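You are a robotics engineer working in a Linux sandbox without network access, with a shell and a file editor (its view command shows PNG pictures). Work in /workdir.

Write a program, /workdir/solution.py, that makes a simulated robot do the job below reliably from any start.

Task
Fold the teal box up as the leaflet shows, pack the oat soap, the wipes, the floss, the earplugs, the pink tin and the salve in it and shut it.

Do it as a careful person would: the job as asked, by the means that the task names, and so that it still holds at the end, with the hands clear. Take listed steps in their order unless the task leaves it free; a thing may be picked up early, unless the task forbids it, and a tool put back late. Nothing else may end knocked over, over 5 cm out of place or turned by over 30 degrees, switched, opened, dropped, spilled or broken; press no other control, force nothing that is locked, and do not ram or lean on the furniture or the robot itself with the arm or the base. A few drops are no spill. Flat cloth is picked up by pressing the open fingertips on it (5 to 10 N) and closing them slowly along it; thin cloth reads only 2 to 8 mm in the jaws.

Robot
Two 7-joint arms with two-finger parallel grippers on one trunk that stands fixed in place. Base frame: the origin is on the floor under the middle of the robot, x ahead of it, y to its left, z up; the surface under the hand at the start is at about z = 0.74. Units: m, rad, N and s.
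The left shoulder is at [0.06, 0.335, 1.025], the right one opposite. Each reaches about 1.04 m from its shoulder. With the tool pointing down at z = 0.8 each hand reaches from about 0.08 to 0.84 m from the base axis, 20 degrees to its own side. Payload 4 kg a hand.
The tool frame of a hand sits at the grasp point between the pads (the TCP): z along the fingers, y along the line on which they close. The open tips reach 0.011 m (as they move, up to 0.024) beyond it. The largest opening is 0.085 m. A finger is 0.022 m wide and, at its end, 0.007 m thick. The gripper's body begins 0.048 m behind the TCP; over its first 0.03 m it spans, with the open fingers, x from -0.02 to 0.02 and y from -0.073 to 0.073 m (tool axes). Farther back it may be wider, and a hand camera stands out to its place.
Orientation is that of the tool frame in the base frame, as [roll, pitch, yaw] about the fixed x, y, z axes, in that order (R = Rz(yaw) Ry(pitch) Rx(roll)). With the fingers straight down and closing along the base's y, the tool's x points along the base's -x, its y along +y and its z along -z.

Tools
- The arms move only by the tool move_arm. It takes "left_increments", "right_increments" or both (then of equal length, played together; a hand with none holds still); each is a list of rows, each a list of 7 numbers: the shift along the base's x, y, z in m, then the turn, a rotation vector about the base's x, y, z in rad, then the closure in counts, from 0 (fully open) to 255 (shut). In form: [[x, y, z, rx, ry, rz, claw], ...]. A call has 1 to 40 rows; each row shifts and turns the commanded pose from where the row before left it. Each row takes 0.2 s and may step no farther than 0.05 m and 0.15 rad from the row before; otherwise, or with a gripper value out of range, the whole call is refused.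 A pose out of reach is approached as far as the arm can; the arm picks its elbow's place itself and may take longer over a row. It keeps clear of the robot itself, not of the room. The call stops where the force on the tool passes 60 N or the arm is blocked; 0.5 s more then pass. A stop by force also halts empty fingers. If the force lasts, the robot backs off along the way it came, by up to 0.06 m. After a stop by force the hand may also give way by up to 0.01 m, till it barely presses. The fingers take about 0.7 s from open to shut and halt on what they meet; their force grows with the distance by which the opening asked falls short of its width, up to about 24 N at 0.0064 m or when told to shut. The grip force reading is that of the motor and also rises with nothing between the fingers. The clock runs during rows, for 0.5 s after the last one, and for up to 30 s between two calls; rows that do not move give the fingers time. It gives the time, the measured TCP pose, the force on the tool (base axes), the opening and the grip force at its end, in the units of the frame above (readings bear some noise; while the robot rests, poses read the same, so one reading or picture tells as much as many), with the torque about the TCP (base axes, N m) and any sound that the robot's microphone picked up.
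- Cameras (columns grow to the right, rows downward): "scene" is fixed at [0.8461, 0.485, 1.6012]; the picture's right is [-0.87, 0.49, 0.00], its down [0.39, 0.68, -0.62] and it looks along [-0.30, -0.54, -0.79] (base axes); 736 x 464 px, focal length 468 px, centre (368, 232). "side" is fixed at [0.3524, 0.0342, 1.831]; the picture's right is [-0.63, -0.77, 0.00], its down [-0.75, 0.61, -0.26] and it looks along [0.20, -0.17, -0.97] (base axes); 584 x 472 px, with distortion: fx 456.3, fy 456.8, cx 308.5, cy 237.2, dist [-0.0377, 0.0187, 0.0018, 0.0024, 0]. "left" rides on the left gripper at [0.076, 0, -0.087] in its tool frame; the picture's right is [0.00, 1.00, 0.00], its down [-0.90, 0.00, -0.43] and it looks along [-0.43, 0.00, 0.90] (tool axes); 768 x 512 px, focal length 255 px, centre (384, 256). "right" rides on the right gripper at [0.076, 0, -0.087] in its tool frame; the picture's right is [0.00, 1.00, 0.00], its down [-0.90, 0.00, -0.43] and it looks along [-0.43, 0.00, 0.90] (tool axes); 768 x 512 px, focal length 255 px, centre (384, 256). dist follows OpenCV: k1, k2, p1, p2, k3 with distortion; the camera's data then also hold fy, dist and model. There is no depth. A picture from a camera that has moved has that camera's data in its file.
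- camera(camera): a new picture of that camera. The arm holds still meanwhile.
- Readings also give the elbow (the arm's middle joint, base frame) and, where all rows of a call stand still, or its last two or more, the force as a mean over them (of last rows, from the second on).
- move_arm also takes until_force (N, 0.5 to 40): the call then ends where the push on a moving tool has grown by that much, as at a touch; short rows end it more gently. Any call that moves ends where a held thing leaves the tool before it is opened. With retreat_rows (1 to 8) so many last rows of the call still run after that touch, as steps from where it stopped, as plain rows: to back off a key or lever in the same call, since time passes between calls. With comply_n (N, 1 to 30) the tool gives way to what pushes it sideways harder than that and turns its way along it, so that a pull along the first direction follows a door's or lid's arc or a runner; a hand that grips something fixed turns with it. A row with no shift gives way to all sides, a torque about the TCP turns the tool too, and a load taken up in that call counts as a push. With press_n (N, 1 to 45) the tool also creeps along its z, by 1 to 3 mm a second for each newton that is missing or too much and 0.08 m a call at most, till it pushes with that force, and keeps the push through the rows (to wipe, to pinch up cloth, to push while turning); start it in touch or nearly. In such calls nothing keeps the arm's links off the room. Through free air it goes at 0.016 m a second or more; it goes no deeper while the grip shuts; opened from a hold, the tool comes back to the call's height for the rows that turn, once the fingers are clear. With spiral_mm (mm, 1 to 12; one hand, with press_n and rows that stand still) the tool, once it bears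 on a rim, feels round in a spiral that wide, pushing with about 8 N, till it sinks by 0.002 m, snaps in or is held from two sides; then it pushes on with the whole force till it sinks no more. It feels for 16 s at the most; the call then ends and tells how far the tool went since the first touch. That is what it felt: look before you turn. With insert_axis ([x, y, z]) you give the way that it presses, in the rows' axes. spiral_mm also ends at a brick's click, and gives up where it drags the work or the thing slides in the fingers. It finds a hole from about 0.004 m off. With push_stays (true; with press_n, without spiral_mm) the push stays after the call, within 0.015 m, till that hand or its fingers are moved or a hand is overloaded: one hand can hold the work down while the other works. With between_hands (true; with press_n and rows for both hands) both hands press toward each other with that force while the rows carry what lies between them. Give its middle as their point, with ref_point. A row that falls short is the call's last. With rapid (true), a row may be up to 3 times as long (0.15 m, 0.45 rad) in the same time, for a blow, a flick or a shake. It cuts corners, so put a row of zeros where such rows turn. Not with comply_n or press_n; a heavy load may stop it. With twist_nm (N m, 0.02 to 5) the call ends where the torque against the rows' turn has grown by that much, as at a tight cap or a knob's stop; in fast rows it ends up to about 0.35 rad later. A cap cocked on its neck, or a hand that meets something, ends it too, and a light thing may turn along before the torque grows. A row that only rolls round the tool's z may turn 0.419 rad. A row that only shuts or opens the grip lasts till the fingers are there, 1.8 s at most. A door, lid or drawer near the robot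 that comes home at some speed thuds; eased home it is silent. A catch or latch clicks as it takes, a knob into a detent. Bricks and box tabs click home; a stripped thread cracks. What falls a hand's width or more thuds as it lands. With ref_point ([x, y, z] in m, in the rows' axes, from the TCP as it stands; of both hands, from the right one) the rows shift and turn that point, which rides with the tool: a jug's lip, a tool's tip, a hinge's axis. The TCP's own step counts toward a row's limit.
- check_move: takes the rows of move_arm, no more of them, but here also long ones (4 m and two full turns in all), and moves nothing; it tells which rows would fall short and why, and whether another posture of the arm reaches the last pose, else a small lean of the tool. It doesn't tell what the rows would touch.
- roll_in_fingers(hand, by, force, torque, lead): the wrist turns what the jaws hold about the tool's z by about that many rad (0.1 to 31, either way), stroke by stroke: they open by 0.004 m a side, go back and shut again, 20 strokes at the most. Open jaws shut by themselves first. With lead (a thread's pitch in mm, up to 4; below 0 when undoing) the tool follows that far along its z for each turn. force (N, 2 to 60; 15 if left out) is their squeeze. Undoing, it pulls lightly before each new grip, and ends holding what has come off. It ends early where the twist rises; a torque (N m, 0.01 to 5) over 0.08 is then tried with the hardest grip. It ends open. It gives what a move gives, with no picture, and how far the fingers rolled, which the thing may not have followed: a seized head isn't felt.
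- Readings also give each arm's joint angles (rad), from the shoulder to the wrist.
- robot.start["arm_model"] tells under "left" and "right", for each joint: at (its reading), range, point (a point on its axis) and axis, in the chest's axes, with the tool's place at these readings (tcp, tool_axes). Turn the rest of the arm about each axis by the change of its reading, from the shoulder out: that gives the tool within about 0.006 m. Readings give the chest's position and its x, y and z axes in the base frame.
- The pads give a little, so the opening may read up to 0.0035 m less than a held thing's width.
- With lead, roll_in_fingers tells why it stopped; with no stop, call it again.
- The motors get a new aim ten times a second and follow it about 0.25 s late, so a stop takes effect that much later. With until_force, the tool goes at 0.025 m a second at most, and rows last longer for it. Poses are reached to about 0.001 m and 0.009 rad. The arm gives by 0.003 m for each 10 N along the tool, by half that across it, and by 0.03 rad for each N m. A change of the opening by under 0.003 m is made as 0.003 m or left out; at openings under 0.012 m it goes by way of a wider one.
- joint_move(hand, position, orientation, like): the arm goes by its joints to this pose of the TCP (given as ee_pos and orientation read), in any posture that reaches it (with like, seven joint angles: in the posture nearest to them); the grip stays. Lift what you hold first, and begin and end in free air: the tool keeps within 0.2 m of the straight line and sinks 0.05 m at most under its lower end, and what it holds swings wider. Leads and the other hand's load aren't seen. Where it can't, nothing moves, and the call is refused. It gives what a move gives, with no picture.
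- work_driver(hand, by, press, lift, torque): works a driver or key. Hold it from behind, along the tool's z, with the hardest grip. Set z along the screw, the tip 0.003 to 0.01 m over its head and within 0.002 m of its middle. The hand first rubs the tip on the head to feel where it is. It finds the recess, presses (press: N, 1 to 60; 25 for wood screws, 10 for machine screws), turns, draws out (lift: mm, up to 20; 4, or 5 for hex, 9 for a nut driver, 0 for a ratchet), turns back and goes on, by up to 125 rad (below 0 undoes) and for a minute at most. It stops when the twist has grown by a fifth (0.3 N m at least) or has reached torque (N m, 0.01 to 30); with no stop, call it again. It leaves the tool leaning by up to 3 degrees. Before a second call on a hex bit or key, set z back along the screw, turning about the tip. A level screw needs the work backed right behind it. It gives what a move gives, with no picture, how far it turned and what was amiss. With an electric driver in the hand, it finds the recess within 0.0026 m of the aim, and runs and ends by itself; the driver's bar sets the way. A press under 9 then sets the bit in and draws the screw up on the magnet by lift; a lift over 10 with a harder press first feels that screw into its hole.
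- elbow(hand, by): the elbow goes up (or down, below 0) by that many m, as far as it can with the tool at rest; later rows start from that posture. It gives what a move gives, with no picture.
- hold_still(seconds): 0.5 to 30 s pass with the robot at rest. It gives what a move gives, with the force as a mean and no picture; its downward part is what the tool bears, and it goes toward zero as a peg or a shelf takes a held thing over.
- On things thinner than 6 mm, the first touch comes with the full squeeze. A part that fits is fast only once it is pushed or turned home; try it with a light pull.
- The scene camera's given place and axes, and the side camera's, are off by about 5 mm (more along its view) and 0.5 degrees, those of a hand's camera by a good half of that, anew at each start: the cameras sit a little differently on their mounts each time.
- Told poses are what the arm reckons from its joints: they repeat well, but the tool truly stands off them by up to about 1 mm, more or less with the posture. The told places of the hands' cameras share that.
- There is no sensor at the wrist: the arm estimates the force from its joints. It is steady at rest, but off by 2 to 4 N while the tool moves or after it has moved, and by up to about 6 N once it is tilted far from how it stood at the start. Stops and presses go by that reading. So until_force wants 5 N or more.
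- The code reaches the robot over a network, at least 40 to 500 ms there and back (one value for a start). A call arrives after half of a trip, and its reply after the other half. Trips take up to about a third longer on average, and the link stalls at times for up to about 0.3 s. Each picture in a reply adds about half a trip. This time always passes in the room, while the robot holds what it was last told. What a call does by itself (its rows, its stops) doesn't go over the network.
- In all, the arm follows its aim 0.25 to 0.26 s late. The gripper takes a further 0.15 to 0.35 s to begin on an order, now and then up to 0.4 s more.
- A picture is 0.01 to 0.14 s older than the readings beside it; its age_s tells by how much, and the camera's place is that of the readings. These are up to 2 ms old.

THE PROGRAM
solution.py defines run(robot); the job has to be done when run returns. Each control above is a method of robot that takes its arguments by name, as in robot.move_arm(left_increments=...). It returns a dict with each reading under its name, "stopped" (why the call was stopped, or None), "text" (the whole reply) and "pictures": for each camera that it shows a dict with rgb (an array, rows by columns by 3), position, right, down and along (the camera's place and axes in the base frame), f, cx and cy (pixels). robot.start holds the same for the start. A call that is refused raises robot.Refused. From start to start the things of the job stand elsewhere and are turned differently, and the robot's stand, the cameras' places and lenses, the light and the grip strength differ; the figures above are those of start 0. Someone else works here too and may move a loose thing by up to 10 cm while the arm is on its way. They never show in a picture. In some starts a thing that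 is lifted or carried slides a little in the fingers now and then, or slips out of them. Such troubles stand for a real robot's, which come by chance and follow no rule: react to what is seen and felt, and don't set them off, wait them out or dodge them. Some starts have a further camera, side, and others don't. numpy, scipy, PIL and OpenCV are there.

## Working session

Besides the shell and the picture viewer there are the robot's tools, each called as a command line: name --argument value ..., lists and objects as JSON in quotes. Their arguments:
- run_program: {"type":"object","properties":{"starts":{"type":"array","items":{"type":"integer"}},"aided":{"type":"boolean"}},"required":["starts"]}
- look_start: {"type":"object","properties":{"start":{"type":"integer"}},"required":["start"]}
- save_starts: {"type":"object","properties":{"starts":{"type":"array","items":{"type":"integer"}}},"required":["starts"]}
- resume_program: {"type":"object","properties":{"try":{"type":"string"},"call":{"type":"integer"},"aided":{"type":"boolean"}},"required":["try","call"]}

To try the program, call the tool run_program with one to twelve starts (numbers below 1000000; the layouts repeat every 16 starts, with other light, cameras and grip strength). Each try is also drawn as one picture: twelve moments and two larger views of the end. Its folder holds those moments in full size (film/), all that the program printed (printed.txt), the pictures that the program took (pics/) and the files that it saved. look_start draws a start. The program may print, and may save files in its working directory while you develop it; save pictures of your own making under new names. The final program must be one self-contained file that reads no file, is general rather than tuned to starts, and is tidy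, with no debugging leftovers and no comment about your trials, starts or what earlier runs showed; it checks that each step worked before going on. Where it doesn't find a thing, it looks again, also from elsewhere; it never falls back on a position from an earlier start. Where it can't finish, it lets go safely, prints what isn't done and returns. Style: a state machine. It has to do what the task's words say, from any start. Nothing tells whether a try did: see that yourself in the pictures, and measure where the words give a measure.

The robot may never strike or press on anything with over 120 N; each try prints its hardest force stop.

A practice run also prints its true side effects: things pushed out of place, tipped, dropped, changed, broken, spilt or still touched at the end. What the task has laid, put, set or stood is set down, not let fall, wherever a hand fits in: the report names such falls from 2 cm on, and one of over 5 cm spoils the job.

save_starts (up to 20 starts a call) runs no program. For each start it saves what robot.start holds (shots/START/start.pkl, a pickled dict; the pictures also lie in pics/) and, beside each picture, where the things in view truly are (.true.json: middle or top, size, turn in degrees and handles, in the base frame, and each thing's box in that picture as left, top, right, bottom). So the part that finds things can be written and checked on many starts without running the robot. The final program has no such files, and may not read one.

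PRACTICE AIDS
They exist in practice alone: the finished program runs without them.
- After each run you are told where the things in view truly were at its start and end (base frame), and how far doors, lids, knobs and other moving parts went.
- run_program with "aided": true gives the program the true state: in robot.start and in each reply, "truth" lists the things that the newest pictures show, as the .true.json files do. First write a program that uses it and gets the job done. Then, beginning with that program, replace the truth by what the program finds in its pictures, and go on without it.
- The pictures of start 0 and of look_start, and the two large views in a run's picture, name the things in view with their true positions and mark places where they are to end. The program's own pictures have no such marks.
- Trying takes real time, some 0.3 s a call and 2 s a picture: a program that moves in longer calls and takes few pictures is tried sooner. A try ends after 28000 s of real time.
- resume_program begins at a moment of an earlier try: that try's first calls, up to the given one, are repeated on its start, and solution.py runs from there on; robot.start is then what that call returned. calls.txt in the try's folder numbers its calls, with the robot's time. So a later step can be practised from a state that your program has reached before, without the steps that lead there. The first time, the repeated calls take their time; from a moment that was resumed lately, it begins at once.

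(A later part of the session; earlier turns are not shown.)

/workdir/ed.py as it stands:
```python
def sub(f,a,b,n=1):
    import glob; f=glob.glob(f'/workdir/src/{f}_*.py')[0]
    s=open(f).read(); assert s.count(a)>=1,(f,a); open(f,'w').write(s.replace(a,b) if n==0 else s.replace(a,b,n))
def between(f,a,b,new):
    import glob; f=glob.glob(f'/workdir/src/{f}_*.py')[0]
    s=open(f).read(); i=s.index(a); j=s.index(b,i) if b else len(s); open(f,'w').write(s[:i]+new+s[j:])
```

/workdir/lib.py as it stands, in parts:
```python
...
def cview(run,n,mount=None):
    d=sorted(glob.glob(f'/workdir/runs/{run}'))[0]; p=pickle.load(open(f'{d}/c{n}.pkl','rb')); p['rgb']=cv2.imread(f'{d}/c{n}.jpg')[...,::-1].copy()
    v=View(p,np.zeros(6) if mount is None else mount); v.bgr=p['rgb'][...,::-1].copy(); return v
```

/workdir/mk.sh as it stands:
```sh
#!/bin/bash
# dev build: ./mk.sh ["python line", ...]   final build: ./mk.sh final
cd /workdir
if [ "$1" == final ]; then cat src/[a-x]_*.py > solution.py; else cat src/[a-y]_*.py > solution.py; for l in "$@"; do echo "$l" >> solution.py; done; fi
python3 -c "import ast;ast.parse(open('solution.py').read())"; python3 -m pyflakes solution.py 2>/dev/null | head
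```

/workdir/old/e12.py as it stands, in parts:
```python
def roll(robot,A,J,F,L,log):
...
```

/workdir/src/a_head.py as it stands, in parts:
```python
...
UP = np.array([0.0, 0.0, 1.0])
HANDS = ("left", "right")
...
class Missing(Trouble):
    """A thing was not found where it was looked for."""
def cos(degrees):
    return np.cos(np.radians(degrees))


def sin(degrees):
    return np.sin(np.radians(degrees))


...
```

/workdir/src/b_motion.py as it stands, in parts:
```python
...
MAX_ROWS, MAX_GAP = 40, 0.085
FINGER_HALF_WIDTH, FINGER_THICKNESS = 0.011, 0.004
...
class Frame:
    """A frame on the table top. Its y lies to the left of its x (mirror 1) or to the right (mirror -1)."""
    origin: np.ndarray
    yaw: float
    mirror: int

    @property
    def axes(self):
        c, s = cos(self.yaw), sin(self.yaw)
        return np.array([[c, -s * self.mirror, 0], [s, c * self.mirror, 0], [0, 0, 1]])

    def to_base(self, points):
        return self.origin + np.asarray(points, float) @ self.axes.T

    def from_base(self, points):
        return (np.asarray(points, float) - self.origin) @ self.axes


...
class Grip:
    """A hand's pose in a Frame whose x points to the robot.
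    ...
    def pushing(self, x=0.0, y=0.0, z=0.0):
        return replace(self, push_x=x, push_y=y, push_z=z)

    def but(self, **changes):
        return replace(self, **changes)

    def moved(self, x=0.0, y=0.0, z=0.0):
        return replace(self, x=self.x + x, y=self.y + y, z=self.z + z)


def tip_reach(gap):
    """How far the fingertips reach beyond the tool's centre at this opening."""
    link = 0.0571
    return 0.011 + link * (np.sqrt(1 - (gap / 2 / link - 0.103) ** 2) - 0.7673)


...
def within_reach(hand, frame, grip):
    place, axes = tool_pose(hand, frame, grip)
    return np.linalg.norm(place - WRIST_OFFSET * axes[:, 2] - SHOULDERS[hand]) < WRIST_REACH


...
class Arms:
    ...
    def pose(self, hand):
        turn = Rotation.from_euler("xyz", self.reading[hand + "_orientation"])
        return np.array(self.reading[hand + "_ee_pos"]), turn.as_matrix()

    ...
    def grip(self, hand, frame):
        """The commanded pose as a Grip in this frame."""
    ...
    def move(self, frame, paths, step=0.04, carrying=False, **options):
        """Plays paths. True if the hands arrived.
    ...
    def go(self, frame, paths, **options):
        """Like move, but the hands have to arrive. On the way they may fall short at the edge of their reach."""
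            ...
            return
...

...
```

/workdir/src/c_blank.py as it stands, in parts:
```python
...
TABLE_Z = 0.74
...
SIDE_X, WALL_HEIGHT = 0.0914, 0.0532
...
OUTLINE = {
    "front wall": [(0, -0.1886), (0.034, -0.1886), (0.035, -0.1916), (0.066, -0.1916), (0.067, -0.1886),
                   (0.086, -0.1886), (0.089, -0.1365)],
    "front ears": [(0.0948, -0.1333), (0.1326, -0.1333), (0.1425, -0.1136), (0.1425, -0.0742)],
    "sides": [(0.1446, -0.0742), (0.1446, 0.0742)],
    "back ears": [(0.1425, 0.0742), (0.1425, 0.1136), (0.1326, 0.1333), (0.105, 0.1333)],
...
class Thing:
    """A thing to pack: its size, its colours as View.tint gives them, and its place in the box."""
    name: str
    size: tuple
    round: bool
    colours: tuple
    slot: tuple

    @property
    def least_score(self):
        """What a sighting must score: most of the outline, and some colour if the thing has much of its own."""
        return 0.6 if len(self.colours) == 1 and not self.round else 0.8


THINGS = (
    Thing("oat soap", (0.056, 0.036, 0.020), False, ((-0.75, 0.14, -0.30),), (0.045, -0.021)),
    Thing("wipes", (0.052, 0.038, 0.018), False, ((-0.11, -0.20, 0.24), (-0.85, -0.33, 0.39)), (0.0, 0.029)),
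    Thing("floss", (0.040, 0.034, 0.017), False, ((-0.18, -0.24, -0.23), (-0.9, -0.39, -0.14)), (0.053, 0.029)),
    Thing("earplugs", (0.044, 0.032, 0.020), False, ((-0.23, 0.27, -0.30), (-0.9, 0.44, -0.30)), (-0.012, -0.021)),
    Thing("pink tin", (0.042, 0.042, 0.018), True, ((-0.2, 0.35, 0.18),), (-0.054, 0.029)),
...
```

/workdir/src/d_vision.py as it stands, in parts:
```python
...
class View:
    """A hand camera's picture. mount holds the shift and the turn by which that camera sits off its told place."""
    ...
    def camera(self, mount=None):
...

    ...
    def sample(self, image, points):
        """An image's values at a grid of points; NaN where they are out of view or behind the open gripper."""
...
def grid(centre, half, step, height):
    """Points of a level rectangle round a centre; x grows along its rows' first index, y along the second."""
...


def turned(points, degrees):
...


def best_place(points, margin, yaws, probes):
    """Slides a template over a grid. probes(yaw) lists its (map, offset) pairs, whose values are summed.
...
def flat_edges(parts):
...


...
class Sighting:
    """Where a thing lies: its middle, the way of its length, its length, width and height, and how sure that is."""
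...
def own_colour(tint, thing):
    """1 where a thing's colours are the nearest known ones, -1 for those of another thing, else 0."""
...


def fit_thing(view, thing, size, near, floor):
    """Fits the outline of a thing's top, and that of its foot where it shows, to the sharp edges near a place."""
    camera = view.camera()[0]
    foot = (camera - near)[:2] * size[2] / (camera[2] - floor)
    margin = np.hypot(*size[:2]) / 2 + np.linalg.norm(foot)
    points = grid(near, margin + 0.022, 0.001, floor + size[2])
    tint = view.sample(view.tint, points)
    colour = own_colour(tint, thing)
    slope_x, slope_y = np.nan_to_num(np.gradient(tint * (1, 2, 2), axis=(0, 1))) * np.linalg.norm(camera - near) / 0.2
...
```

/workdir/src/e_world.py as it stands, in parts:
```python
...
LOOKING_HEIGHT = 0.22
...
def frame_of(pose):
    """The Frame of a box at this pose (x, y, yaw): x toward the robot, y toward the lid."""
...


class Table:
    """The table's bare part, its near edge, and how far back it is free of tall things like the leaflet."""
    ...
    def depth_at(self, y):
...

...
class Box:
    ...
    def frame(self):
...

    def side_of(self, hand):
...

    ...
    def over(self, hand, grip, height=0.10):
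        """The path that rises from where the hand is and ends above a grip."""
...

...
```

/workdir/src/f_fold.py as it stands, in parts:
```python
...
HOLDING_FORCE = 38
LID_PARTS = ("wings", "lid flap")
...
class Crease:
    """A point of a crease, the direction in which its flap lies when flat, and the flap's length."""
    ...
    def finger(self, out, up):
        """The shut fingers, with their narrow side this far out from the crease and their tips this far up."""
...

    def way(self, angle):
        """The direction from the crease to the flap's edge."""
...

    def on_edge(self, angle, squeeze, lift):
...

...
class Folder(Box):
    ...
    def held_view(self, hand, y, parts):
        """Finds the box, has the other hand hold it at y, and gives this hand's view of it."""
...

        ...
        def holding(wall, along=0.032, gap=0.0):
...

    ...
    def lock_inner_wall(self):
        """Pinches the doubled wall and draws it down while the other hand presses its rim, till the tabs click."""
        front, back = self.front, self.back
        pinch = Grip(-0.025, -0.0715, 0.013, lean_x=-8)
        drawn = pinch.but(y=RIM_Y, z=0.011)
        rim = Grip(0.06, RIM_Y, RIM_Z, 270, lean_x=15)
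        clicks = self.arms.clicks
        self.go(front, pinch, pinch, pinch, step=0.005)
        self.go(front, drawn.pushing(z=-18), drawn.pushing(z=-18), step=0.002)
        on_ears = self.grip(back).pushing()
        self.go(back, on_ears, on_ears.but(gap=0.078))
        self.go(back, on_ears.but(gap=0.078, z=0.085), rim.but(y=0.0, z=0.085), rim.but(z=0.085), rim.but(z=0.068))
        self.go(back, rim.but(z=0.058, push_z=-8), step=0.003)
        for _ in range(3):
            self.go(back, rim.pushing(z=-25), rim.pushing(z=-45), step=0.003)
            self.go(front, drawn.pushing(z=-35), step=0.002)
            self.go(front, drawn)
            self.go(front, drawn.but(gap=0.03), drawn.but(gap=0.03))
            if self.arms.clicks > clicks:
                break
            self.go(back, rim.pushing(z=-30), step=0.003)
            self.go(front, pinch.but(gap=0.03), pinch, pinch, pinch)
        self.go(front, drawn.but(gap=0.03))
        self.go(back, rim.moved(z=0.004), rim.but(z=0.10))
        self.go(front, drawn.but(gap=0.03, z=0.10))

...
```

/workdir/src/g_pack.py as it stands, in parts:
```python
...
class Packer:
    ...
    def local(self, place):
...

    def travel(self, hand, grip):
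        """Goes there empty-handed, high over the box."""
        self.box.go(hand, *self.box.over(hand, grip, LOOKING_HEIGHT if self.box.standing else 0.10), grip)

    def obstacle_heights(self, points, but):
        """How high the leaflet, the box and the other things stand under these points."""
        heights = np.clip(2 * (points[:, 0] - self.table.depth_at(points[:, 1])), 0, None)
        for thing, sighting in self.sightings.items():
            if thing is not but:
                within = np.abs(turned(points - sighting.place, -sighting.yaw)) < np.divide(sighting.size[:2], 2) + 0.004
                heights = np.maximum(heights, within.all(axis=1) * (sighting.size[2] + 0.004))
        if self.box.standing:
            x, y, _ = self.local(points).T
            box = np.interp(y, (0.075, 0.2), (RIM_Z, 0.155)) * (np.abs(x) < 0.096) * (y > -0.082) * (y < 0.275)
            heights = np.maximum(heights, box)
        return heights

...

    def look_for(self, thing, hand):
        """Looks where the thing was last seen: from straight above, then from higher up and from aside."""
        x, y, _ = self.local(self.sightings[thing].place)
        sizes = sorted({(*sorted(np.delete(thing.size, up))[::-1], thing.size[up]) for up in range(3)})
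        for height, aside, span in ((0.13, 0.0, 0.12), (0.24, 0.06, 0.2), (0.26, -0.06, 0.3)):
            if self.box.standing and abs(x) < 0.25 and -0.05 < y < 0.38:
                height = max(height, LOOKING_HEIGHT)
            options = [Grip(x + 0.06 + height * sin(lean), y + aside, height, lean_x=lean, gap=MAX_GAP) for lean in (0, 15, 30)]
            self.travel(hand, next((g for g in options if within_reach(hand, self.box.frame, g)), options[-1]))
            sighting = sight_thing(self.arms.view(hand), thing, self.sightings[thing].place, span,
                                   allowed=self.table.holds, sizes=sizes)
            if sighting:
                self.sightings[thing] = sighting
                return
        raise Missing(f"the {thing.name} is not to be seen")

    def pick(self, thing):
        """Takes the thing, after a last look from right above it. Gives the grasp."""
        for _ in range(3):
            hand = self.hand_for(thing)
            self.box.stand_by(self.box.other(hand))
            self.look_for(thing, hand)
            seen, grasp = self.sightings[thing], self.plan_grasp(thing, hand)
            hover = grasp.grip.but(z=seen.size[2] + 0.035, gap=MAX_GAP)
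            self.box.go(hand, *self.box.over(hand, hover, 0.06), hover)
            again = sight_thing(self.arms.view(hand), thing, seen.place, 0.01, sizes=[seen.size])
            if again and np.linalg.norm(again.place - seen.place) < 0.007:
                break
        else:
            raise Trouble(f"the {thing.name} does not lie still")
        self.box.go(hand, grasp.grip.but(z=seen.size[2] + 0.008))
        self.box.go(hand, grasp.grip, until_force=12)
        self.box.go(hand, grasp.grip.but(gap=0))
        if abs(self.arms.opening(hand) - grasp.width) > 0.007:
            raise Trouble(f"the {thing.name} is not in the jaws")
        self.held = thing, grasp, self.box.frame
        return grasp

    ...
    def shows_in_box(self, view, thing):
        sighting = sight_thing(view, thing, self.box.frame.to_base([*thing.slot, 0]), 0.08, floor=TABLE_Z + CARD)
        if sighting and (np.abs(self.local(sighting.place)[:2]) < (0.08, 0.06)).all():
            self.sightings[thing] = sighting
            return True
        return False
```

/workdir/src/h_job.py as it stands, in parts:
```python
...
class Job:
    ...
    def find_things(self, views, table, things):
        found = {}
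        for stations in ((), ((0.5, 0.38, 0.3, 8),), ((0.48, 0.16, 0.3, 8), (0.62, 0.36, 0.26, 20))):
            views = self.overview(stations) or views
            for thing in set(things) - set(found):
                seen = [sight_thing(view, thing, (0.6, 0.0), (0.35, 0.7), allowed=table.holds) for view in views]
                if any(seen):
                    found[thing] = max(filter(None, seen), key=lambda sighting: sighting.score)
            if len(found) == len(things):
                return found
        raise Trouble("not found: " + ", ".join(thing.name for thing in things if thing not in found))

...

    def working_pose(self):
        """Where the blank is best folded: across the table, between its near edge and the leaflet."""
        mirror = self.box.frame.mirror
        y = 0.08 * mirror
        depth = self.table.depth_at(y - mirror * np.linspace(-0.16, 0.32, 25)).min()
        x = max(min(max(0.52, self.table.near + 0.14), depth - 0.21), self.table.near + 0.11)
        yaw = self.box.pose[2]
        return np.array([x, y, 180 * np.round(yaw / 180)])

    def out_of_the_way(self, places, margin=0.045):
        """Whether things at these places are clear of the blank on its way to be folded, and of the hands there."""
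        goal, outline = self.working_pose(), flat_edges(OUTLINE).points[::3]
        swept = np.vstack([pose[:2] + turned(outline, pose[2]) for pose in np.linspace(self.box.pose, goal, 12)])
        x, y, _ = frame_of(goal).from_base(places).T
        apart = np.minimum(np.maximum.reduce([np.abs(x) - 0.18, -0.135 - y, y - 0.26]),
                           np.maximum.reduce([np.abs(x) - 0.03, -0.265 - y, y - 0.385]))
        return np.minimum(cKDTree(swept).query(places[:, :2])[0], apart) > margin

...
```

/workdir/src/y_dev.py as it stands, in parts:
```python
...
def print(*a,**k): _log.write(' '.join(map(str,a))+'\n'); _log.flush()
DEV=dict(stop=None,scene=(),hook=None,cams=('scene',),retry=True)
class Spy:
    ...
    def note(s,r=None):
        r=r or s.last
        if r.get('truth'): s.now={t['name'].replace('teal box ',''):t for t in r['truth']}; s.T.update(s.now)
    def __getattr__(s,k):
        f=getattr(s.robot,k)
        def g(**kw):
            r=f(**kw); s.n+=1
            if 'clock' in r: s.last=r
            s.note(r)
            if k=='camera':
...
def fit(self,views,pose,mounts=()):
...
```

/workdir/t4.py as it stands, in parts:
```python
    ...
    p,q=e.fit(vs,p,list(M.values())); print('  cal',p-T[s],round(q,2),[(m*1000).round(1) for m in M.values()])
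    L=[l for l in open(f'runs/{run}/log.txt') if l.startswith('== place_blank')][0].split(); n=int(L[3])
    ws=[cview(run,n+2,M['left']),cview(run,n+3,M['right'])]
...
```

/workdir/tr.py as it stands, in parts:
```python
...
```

```bash
cd /workdir && cat > /tmp/hook.py <<'E'
def hook(job,state):
    b=job.box; hand=b.front; holder=b.back
    view=b.held_view(hand,0.02,("front wall",*LID_PARTS))
    crease=Crease(SIDE_X,-0.04,1,0,WALL_HEIGHT); holding=b.grip(holder); squeeze=16
    bracing=holding.pushing(squeeze/2,0,-HOLDING_FORCE)
    beside=crease.finger(crease.length+0.007,0)
    def show(t):
        p,a=b.arms.pose(hand); tip=b.frame.from_base(p+a[:,2]*tip_reach(0))
        print('   ',t,'tip out/up',((tip[0]-SIDE_X-FINGER_HALF_WIDTH)*1000).round(1),(tip[2]*1000).round(1),'tilt',np.degrees(a[:,2]@b.frame.axes).round(1),'sag',(b.arms.aim[hand].sag@b.frame.axes*1000).round(1))
    b.go(hand,*b.over(hand,beside),beside.moved(z=.008),beside.pushing(z=-5)); show('beside')
    for k,g in enumerate([crease.on_edge(0,0,-4),crease.on_edge(0,8,-3),crease.on_edge(0,16,-3),crease.on_edge(2,16,0),crease.on_edge(5,16,3)]+[crease.on_edge(a,squeeze,3) for a in (10,15,20,26,33,40)]):
        b.move({hand:[g],holder:[holding if k==0 else bracing]}); show(k)
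    raise Stop
DEV['hook']=hook
E
./mk.sh "$(cat /tmp/hook.py)"
```

```text
(no output)
```

resume_program --try "runs/047_start28" --call 74 --aided true

```text
start 28: the program ran to its end; ended at 167 s after 19 calls; force stops 0; side effects: order box is still touched; picture: runs/048_start28/film.png
truly, at the start (base frame, m): teal box middle [0.643, -0.008, 0.741], turned 173.0 degrees; oat soap middle [0.465, 0.29, 0.75], turned 62.0 degrees; teal box inside top [0.643, -0.01, 0.743], turned 173.0 degrees; wipes middle [0.645, 0.392, 0.749], turned -54.0 degrees; floss middle [0.507, 0.183, 0.748], turned 122.0 degrees; earplugs middle [0.546, -0.378, 0.75], turned 7.0 degrees; pink tin middle [0.828, -0.143, 0.749], turned 23.0 degrees; salve middle [0.651, -0.381, 0.749], turned -78.0 degrees; teal box right lid wing middle [0.511, -0.197, 0.741], turned to 0.0 degrees (shut 90.0, open 0.0); teal box lid flap middle [0.606, -0.3, 0.741], turned to 0.0 degrees (shut 90.0, open 0.0); teal box right front ear middle [0.539, 0.109, 0.741], turned to -0.0 degrees (shut 90.0, open 0.0); teal box lid middle [0.618, -0.208, 0.741], turned to 0.0 degrees (shut 90.0, open 0.0); teal box right back ear middle [0.513, -0.095, 0.741], turned to 0.0 degrees (shut 90.0, open 0.0); teal box right side middle [0.526, 0.007, 0.741], turned to 0.0 degrees (shut 90.0, open 0.0); teal box back wall middle [0.63, -0.11, 0.741], turned to -0.0 degrees (shut 90.0, open 0.0); teal box wall top middle [0.66, 0.124, 0.741], turned to -0.0 degrees (shut 90.0, open 0.0)
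truly, at the end (base frame, m): teal box middle [0.567, 0.077, 0.741], turned 179.0 degrees; oat soap middle [0.494, 0.408, 0.75], turned 63.0 degrees; teal box inside top [0.567, 0.075, 0.743], turned 179.0 degrees; wipes middle [0.645, 0.392, 0.749], turned -54.0 degrees; floss middle [0.694, 0.305, 0.748], turned 123.0 degrees; earplugs middle [0.546, -0.378, 0.75], turned 7.0 degrees; pink tin middle [0.828, -0.143, 0.749], turned 23.0 degrees; salve middle [0.651, -0.381, 0.749], turned -78.0 degrees; teal box right side middle [0.449, 0.079, 0.741], turned to 0.1 degrees (shut 90.0, open 0.0); teal box back wall middle [0.565, -0.026, 0.742], turned to 0.2 degrees (shut 90.0, open 0.0); teal box right front ear middle [0.451, 0.182, 0.742], turned to 0.1 degrees (shut 90.0, open 0.0); teal box left side middle [0.685, 0.074, 0.742], turned to 0.1 degrees (shut 90.0, open 0.0); teal box front wall middle [0.569, 0.18, 0.742], turned to 0.2 degrees (shut 90.0, open 0.0); teal box right back ear middle [0.447, -0.023, 0.742], turned to 0.4 degrees (shut 90.0, open 0.0); teal box left back ear middle [0.683, -0.028, 0.742], turned to 0.3 degrees (shut 90.0, open 0.0); teal box wall top middle [0.57, 0.21, 0.742], turned to -0.1 degrees (shut 90.0, open 0.0)
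truly, parts that move: teal box right lid wing turns from 90 (shut) to 0 (open) degrees: 0 at the start, 0 to 0.2 on the way, 0.2 at the end; teal box lid flap turns from 90 (shut) to 0 (open) degrees: 0 at the start, 0 to 0 on the way, -0 at the end; teal box right front ear turns from 90 (shut) to 0 (open) degrees: -0 at the start, -0 to 0.1 on the way, 0.1 at the end; teal box lid turns from 90 (shut) to 0 (open) degrees: 0 at the start, -0.1 to 0 on the way, -0.1 at the end; teal box right back ear turns from 90 (shut) to 0 (open) degrees: 0 at the start, 0 to 0.4 on the way, 0.4 at the end; teal box right side turns from 90 (shut) to 0 (open) degrees: 0 at the start, 0 to 8 on the way, 0.1 at the end; teal box back wall turns from 90 (shut) to 0 (open) degrees: -0 at the start, -0 to 0.2 on the way, 0.2 at the end; teal box wall top turns from 90 (shut) to 0 (open) degrees: -0 at the start, -0.2 to -0 on the way, -0.1 at the end
```

```bash
cd /workdir && ./ll | cut -c1-140 | head -40
```

```text
#### runs/048_start28
resumed /workdir/runs/047_start28/states.pkl 74 sides 0.009999999999999974
 # fit 2 [0.5651 0.0789 179.6159] 1.0 err [-0.1 -1.9] -0.4
 78 hold:3 r e[-1 0 0] F[0 1 2] g0 (565,077) 180 
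 79 hold:4 r e[0 0 -2] F[-3 -1 34] g0 (565,077) 180 
 # fit 1 [0.5653 0.0769 179.5942] 0.55 err [-0.3 0.1] -0.4
 81 hook:9 l e[2 1 -3] F[-1 0 0] g0 (565,077) 180 
 beside tip out/up 61.7 -3.2 tilt [-0.2 0.2 -57.3] sag [0.7 -0.2 -2.9]
 82 hook:11 l e[3 0 -2] F[3 0 1] g0 r e[0 0 -2] F[-3 -1 35] g0 (565,077) 180 
 0 tip out/up 56.1 -1.7 tilt [-0.1 0.1 -57.3] sag [0.6 -0.4 -1.8]
 83 hook:11 l e[3 0 -1] F[12 2 1] g0 r e[0 0 -2] F[-10 -1 36] g0 (565,077) 180 
 1 tip out/up 56.1 -1.5 tilt [0.7 0. -57.3] sag [-4.9 -0. -0.1]
 84 hook:11 l e[2 0 -1] F[19 1 1] g0 r e[0 0 -2] F[-10 1 36] g0 (565,077) 180 
 2 tip out/up 55.7 -1.5 tilt [1.3 -0.1 -57.3] sag [-10.2 0.3 1.1]
 85 hook:11 l e[2 0 -3] F[18 1 -5] g0 r e[0 0 -2] F[-9 1 36] g0 (565,077) 180 
 3 tip out/up 55.7 -1.5 tilt [1.5 -0.1 -57.3] sag [-10.6 0.5 2.2]
 86 hook:11 l e[-4 -1 1] F[11 -1 1] g0 r e[-1 1 -2] F[-9 1 36] g0 (567,077) 179 rs=4
 4 tip out/up 49.7 5.9 tilt [1. 0. -57.3] sag [-11.1 0.7 3.3]
 87 hook:11 l e[-3 -1 0] F[10 0 -1] g0 r e[-1 1 -2] F[-11 0 35] g0 (567,077) 179 rs=8
 5 tip out/up 49.3 9.2 tilt [0.8 -0.2 -57.3] sag [-10.9 0.5 2.7]
 88 hook:11 l e[-10 0 2] F[0 0 0] g0 r e[-1 1 -2] F[-10 -1 35] g0 (567,077) 179 
 6 tip out/up 40.8 15.7 tilt [-0.3 0.2 -57.3] sag [-10.6 0.3 2.]
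 89 hook:11 l e[-10 0 1] F[0 1 0] g0 r e[-1 1 -2] F[-10 0 36] g0 (567,077) 179 
 7 tip out/up 39.5 19.5 tilt [-0.3 0.2 -57.3] sag [-10.2 0.1 1.4]
 90 hook:11 l e[-10 0 1] F[0 0 -1] g0 r e[-1 1 -2] F[-10 0 35] g0 (567,077) 179 
 8 tip out/up 37.2 24.0 tilt [-0.3 0.2 -57.3] sag [-9.6 -0.2 0.5]
 91 hook:11 l e[-8 0 0] F[0 0 -1] g0 r e[-1 1 -2] F[-10 0 35] g0 (567,077) 179 
 9 tip out/up 36.2 28.6 tilt [-0.3 0.2 -57.3] sag [-8.8 -0.4 -0.5]
 92 hook:11 l e[-8 0 -2] F[1 0 -1] g0 r e[-1 1 -2] F[-10 0 36] g0 (567,077) 179 
 10 tip out/up 32.9 32.5 tilt [-0.3 0.2 -57.3] sag [-7.9 -0.6 -1.5]
END 93 166 (567,077) 179 
 oat soap [79. -330.] 0.75 0
 wipes [-72. -316.] 0.749 0
 floss [-123. -230.] 0.748 0
 earplugs [13. 455.] 0.75 0
 pink tin [-265. 215.] 0.749 0
 salve [-92. 456.] 0.749 0
```

```bash
cd /workdir && awk '/047_start17/,/047_start19/' /tmp/l | grep -A8 -B3 '>> 164' | cut -c1-130; python3 - <<'E'
import sys; sys.path.insert(0,'/workdir')
from lib import *
e=flat_edges(OUTLINE)
for run in sorted(glob.glob('runs/04[67]_*')):
    run=run[5:]; M={h:np.zeros(6) for h in HANDS}
    vs=[cview(run,n,M[h]) for n,h in ((4,'left'),(5,'right'),(7,'left'),(8,'right'))]
    l=[l for l in open(f'runs/{run}/log.txt') if '# fit 4' in l][0]; p=np.array(l[l.index('[')+1:l.index(']')].split(),float)
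    p,q=e.fit(vs,p,list(M.values())); t=Table(vs,p); m=frame_of(p).mirror
    # finer edge estimate
    g=grid((t.near,0.0),(0.03,0.45),0.001,TABLE_Z); est=[]
    for v in vs:
        s=v.sample(v.tint,g); d=np.linalg.norm(np.gradient(s,axis=0),axis=2); ok=np.isfinite(d).all(axis=0)
        if ok.sum()>50: est.append(round(g[np.median(d[:,ok],axis=1).argmax(),0,0],3))
    print(run,'near',round(t.near,3),est,'depth',t.depth_at(.08*m-m*np.linspace(-.16,.32,25)).min().round(3))
E
```

```text
 161 lock_inner_wall:22 r e[-2 -1 0] F[0 1 1] g30 (505,-07) 3.0 t1 fw=90 iw=87 lfe=90 ls=91 rbe=87 rfe=90 rs=91 wt=93
 162 lock_inner_wall:23 l e[0 1 0] F[-2 2 -1] g0 (504,-07) 3 fw=90 iw=87 lfe=90 ls=91 rbe=87 rfe=90 rs=91 wt=92
 163 lock_inner_wall:24 r e[-2 -2 0] F[0 0 -1] g30 (504,-07) 3 fw=90 iw=87 lbe=86 lfe=90 ls=91 rfe=90 rs=91 wt=92
 >> 164 move_arm left hand out of reach, approached as far as the arm can: row 5 (row 5: the arm would meet the other arm; short b
 # fit 2 [0.5041 -0.0702 2.4404] 1.0 err [0.1 -0.2] -0.6
 # covered 0 -0.09 0.0 
== lid_flaps call 167 t 306 (504,-07) 3 fw=90 iw=87 lfe=90 rfe=90 wt=92
 # fit 2 [0.5041 -0.0702 2.4332] 1.0 err [0.1 -0.2] -0.6
 171 hold:3 r e[0 0 0] F[1 1 1] g0 (504,-07) 3 lbe=86 rbe=87 rs=91
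 172 hold:4 r e[1 -1 -2] F[-2 3 33] g0 (504,-07) 3 lbe=86 ls=91 rbe=87
 # fit 1 [0.5047 -0.0704 2.4933] 1.0 err [0.7 -0.4] -0.5
 # covered 0.124 0.215 1.0 
046_start0 near 0.38 [np.float64(0.37), np.float64(0.371), np.float64(0.369), np.float64(0.373)] depth 0.785
046_start1 near 0.27 [np.float64(0.264), np.float64(0.263), np.float64(0.264), np.float64(0.263)] depth 0.72
046_start12 near 0.43 [np.float64(0.421), np.float64(0.421), np.float64(0.42), np.float64(0.42)] depth 0.895
046_start14 near 0.32 [np.float64(0.316), np.float64(0.315), np.float64(0.316), np.float64(0.314)] depth 0.735
046_start2 near 0.325 [np.float64(0.317), np.float64(0.317), np.float64(0.316), np.float64(0.319)] depth 0.725
046_start8 near 0.325 [np.float64(0.317), np.float64(0.317), np.float64(0.315), np.float64(0.318)] depth 0.795
047_start17 near 0.27 [np.float64(0.265), np.float64(0.265), np.float64(0.26)] depth 0.715
047_start19 near 0.375 [np.float64(0.371), np.float64(0.371), np.float64(0.368), np.float64(0.37)] depth 0.795
047_start20 near 0.38 [np.float64(0.371), np.float64(0.371), np.float64(0.369), np.float64(0.372)] depth 0.82
047_start21 near 0.375 [np.float64(0.367), np.float64(0.367), np.float64(0.365), np.float64(0.37)] depth 0.8
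047_start28 near 0.425 [np.float64(0.422), np.float64(0.421), np.float64(0.42), np.float64(0.421)] depth 0.895
047_start30 near 0.323 [np.float64(0.314), np.float64(0.313), np.float64(0.315), np.float64(0.312)] depth 0.73
```

```bash
cd /workdir && cat > /tmp/e.py <<'E'
import sys; sys.path.insert(0,'/workdir')
from ed import *
between('d','def fit_thing(',None,'''def edge_maps(tint, scale):
    """For every fifth degree, how clearly a rectified picture shows an edge that faces that way."""
    slope_x, slope_y = np.nan_to_num(np.gradient(tint * (1, 2, 2), axis=(0, 1))) * scale
    slopes = [np.linalg.norm(slope_x * cos(angle) + slope_y * sin(angle), axis=2) for angle in range(0, 180, 5)]
    return np.tanh(np.clip(slopes - 1.5 * np.roll(slopes, 18, axis=0), 0, None) / 0.06).astype(np.float32)


def fit_thing(views, thing, size, near, floor):
    """Fits the outline of a thing's top, and that of its foot where it shows, to the sharp edges near a place."""
    cameras = [view.camera()[0] for view in views]
    feet = [(camera - near)[:2] * size[2] / (camera[2] - floor) for camera in cameras]
    margin = np.hypot(*size[:2]) / 2 + np.linalg.norm(feet, axis=1).max()
    points = grid(near, margin + 0.022, 0.001, floor + size[2])
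    tints = [view.sample(view.tint, points) for view in views]
    colour = sum(own_colour(tint, thing) for tint in tints) / 4
    edges = [edge_maps(tint, np.linalg.norm(camera - near) / 0.2) / 2 for tint, camera in zip(tints, cameras)]

    disc = thing.round and size[0] == size[1]
    if disc:
        normals = np.arange(0, 360, 10)
        outline = size[0] / 2 * np.column_stack([cos(normals), sin(normals)])
    else:
        normals = np.repeat((0, 90, 180, 270), 9)
        outline = np.vstack([turned([(1, t) for t in np.linspace(-0.88, 0.88, 9)], a) for a in (0, 90, 180, 270)])
        outline *= np.divide(size[:2], 2)

    def probes(yaw):
        for point, normal in zip(turned(outline, yaw), normals + yaw):
            yield from [(colour, 0.8 * point), (colour, 0.4 * point)]
            for maps, foot in zip(edges, feet):
                edge, shows = maps[int(round(normal / 5)) % 36], foot @ (cos(normal), sin(normal)) > 0.002
                yield from [(edge, point), (edge, point + foot * shows)]

    score, place, yaw = best_place(points, margin, [0] if disc else np.arange(0, 180, 3), probes)
    return Sighting(place - UP * size[2] / 2, yaw, size, score / len(outline) / len(views))


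def sight_thing(views, thing, near, span, floor=TABLE_Z, allowed=None, sizes=None):
    """The best sighting of a thing within span of a place, or None. allowed tells where it may lie.

    sizes lists the ways in which it may stand; lying flat is the likeliest.
    """
    points = grid(near, np.add(span, 0.02), 0.002, floor + thing.size[2])
    colour = sum(own_colour(view.sample(view.tint, points), thing) for view in views) / len(views)
    response = cv2.blur(colour, (19, 19)) - 1.5 * cv2.blur(np.maximum(colour, 0), (49, 49))
    if allowed:
        response *= allowed(points)
    places = [np.array([near[0], near[1], floor + thing.size[2]])]
    for _ in range(3):
        row, column = np.unravel_index(response.argmax(), response.shape)
        if response[row, column] > 0.04 and np.linalg.norm(points[row, column] - places[0]) > 0.008:
            places.append(points[row, column])
        cv2.circle(response, (int(column), int(row)), 20, 0, -1)
    best = max((fit_thing(views, thing, size, place, floor) for place in places for size in sizes or [thing.size]),
               key=lambda sighting: sighting.score + 0.1 * (sighting.size == thing.size))
    return best if best.score > thing.least_score else None
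''')
between('g','    def look_for(self','    def pick(self','''    def look_for(self, thing, hand):
        """Looks from two sides at where the thing was last seen: first from close by, then from higher up."""
        last = self.sightings[thing].place
        x, y, _ = self.local(last)
        for height, span in ((0.13, 0.11), (0.25, 0.25)):
            if self.box.standing and abs(x) < 0.25 and -0.1 < y < 0.42:
                height = max(height, LOOKING_HEIGHT)
            views = []
            for aside in np.multiply((0.35, -0.35), height * self.box.side_of(hand)):
                stations = [Grip(x + 0.05 + height * sin(lean), y + aside, height, lean_x=lean, gap=MAX_GAP)
                            for lean in (0, 15, 30)]
                station = next((grip for grip in stations if within_reach(hand, self.box.frame, grip)), stations[-1])
                self.box.go(hand, *([] if views else self.box.over(hand, station, self.travel_height)), station)
                views.append(self.arms.view(hand))
            sighting = sight_thing(views, thing, last, span, allowed=self.table.holds, sizes=thing.stances)
            if sighting:
                self.sightings[thing] = sighting
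                return
        raise Missing(f"the {thing.name} is not to be seen")

''')
between('g','    def travel(self','    def obstacle_heights','''    @property
    def travel_height(self):
        return LOOKING_HEIGHT if self.box.standing else 0.10

''')
sub('g','sight_thing(self.arms.view(hand), thing, seen.place','sight_thing([self.arms.view(hand)], thing, seen.place')
sub('g','sight_thing(view, thing, self.box','sight_thing([view], thing, self.box')
sub('h','sight_thing(view, thing, (0.6','sight_thing([view], thing, (0.6')
between('c','    @property\n    def least_score','THINGS = (','''    least_score: float = 0.8

    @property
    def stances(self):
        """Its length, width and height for each of the faces that it can stand on."""
        return sorted({(*sorted(np.delete(self.size, up).tolist())[::-1], self.size[up]) for up in range(3)})


''')
sub('c','    slot: tuple\n\n','    slot: tuple\n')
sub('c','(0.045, -0.021)),','(0.045, -0.021), least_score=0.6),')
sub('c','''its colours as View.tint gives them, and its place in the box."""''','''its colours as View.tint gives them, its place in the box, what a sighting must score."""''')
between('h','    def working_pose','    def out_of_the_way','''    def working_pose(self):
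        """Where the blank is best folded: across the table, between its near edge and the leaflet.

        A finger would catch on the table's edge if a flap ended there: the flaps lie well inside it or stand out over it.
        """
        mirror, near = self.box.frame.mirror, self.table.near
        y = 0.08 * mirror
        farthest = min(self.table.depth_at(y - mirror * np.linspace(-0.16, 0.32, 25)).min() - 0.21, 0.565)
        x = np.clip(0.52, near + 0.16, farthest) if near + 0.16 <= farthest else near + 0.10
        return np.array([x, y, 180 * np.round(self.box.pose[2] / 180)])

''')
sub('f','self.go(back, rim.moved(z=0.004), rim.but(z=0.10))','self.go(back, rim.moved(z=0.004), rim.but(z=0.10), rim.but(y=0.06, z=0.12))')
sub('y','''        if r.get('truth'): s.now={t['name'].replace('teal box ',''):t for t in r['truth']}; s.T.update(s.now)''','''        if r.get('truth'):
            s.now={t['name'].replace('teal box ',''):t for t in r['truth']}
            for n in [t.name for t in THINGS]+['teal box']:
                if n in s.now and n in s.T:
                    a,b=np.array(s.T[n]['centre']),np.array(s.now[n]['centre']); d=[np.linalg.norm(b-s.last[h+'_ee_pos']) for h in HANDS]
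                    if np.linalg.norm(a-b)>.012 and min(d)>.045 and not(n=='teal box' and s.last['left_finger_gap']+s.last['right_finger_gap']<.005): print('  >> JUMP',s.n,n,a,b,s.T[n]['yaw'],s.now[n]['yaw'],'tilt',s.now[n]['tilt'],'d',np.round(d,2))
            s.T.update(s.now)''')
E
python3 /tmp/e.py && ./mk.sh && cat > t4.py <<'E'
from lib import *
import time
ep=THINGS[3]
for ns in ((28,),(16,28),(28,30)):
    vs=[cview('047_start21',n,np.array([2.1,.3,-2.4,1,-5,0])/1e3) for n in ns]
    t=time.time()
    for s in ep.stances: print(ns,fit_thing(vs,ep,s,np.array([.415,-.195,.76]),TABLE_Z))
    print(time.time()-t)
E
python3 t4.py
```

```text
(28,) Sighting(place=array([ 0.413, -0.197,  0.762]), yaw=np.int64(177), size=(0.032, 0.02, 0.044), score=1.2671923107571073)
(28,) Sighting(place=array([ 0.413, -0.196,  0.756]), yaw=np.int64(0), size=(0.044, 0.02, 0.032), score=1.3559567133585613)
(28,) Sighting(place=array([ 0.412, -0.194,  0.75 ]), yaw=np.int64(0), size=(0.044, 0.032, 0.02), score=1.2484833399454753)
0.20303654670715332
(16, 28) Sighting(place=array([ 0.418, -0.197,  0.762]), yaw=np.int64(0), size=(0.032, 0.02, 0.044), score=1.1788996590508356)
(16, 28) Sighting(place=array([ 0.414, -0.196,  0.756]), yaw=np.int64(0), size=(0.044, 0.02, 0.032), score=1.1240598890516493)
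(16, 28) Sighting(place=array([ 0.412, -0.194,  0.75 ]), yaw=np.int64(0), size=(0.044, 0.032, 0.02), score=1.145993126763238)
0.4155113697052002
(28, 30) Sighting(place=array([ 0.418, -0.197,  0.762]), yaw=np.int64(0), size=(0.032, 0.02, 0.044), score=1.1023597717285156)
(28, 30) Sighting(place=array([ 0.415, -0.197,  0.756]), yaw=np.int64(0), size=(0.044, 0.02, 0.032), score=1.1639800601535373)
(28, 30) Sighting(place=array([ 0.411, -0.193,  0.75 ]), yaw=np.int64(0), size=(0.044, 0.032, 0.02), score=1.274783452351888)
0.4006319046020508
```

```bash
cd /workdir && cat > /tmp/e.py <<'E'
import sys; sys.path.insert(0,'/workdir')
from ed import *
sub('d','key=lambda sighting: sighting.score + 0.1 * (sighting.size == thing.size))','key=lambda sighting: (sighting.score - 0.5) * sum(sighting.size[:2]))')
sub('d','sizes lists the ways in which it may stand; lying flat is the likeliest.','sizes lists the ways in which it may stand; the one that accounts for the most edges is taken.')
E
python3 /tmp/e.py && ./mk.sh
```

```text
(no output)
```

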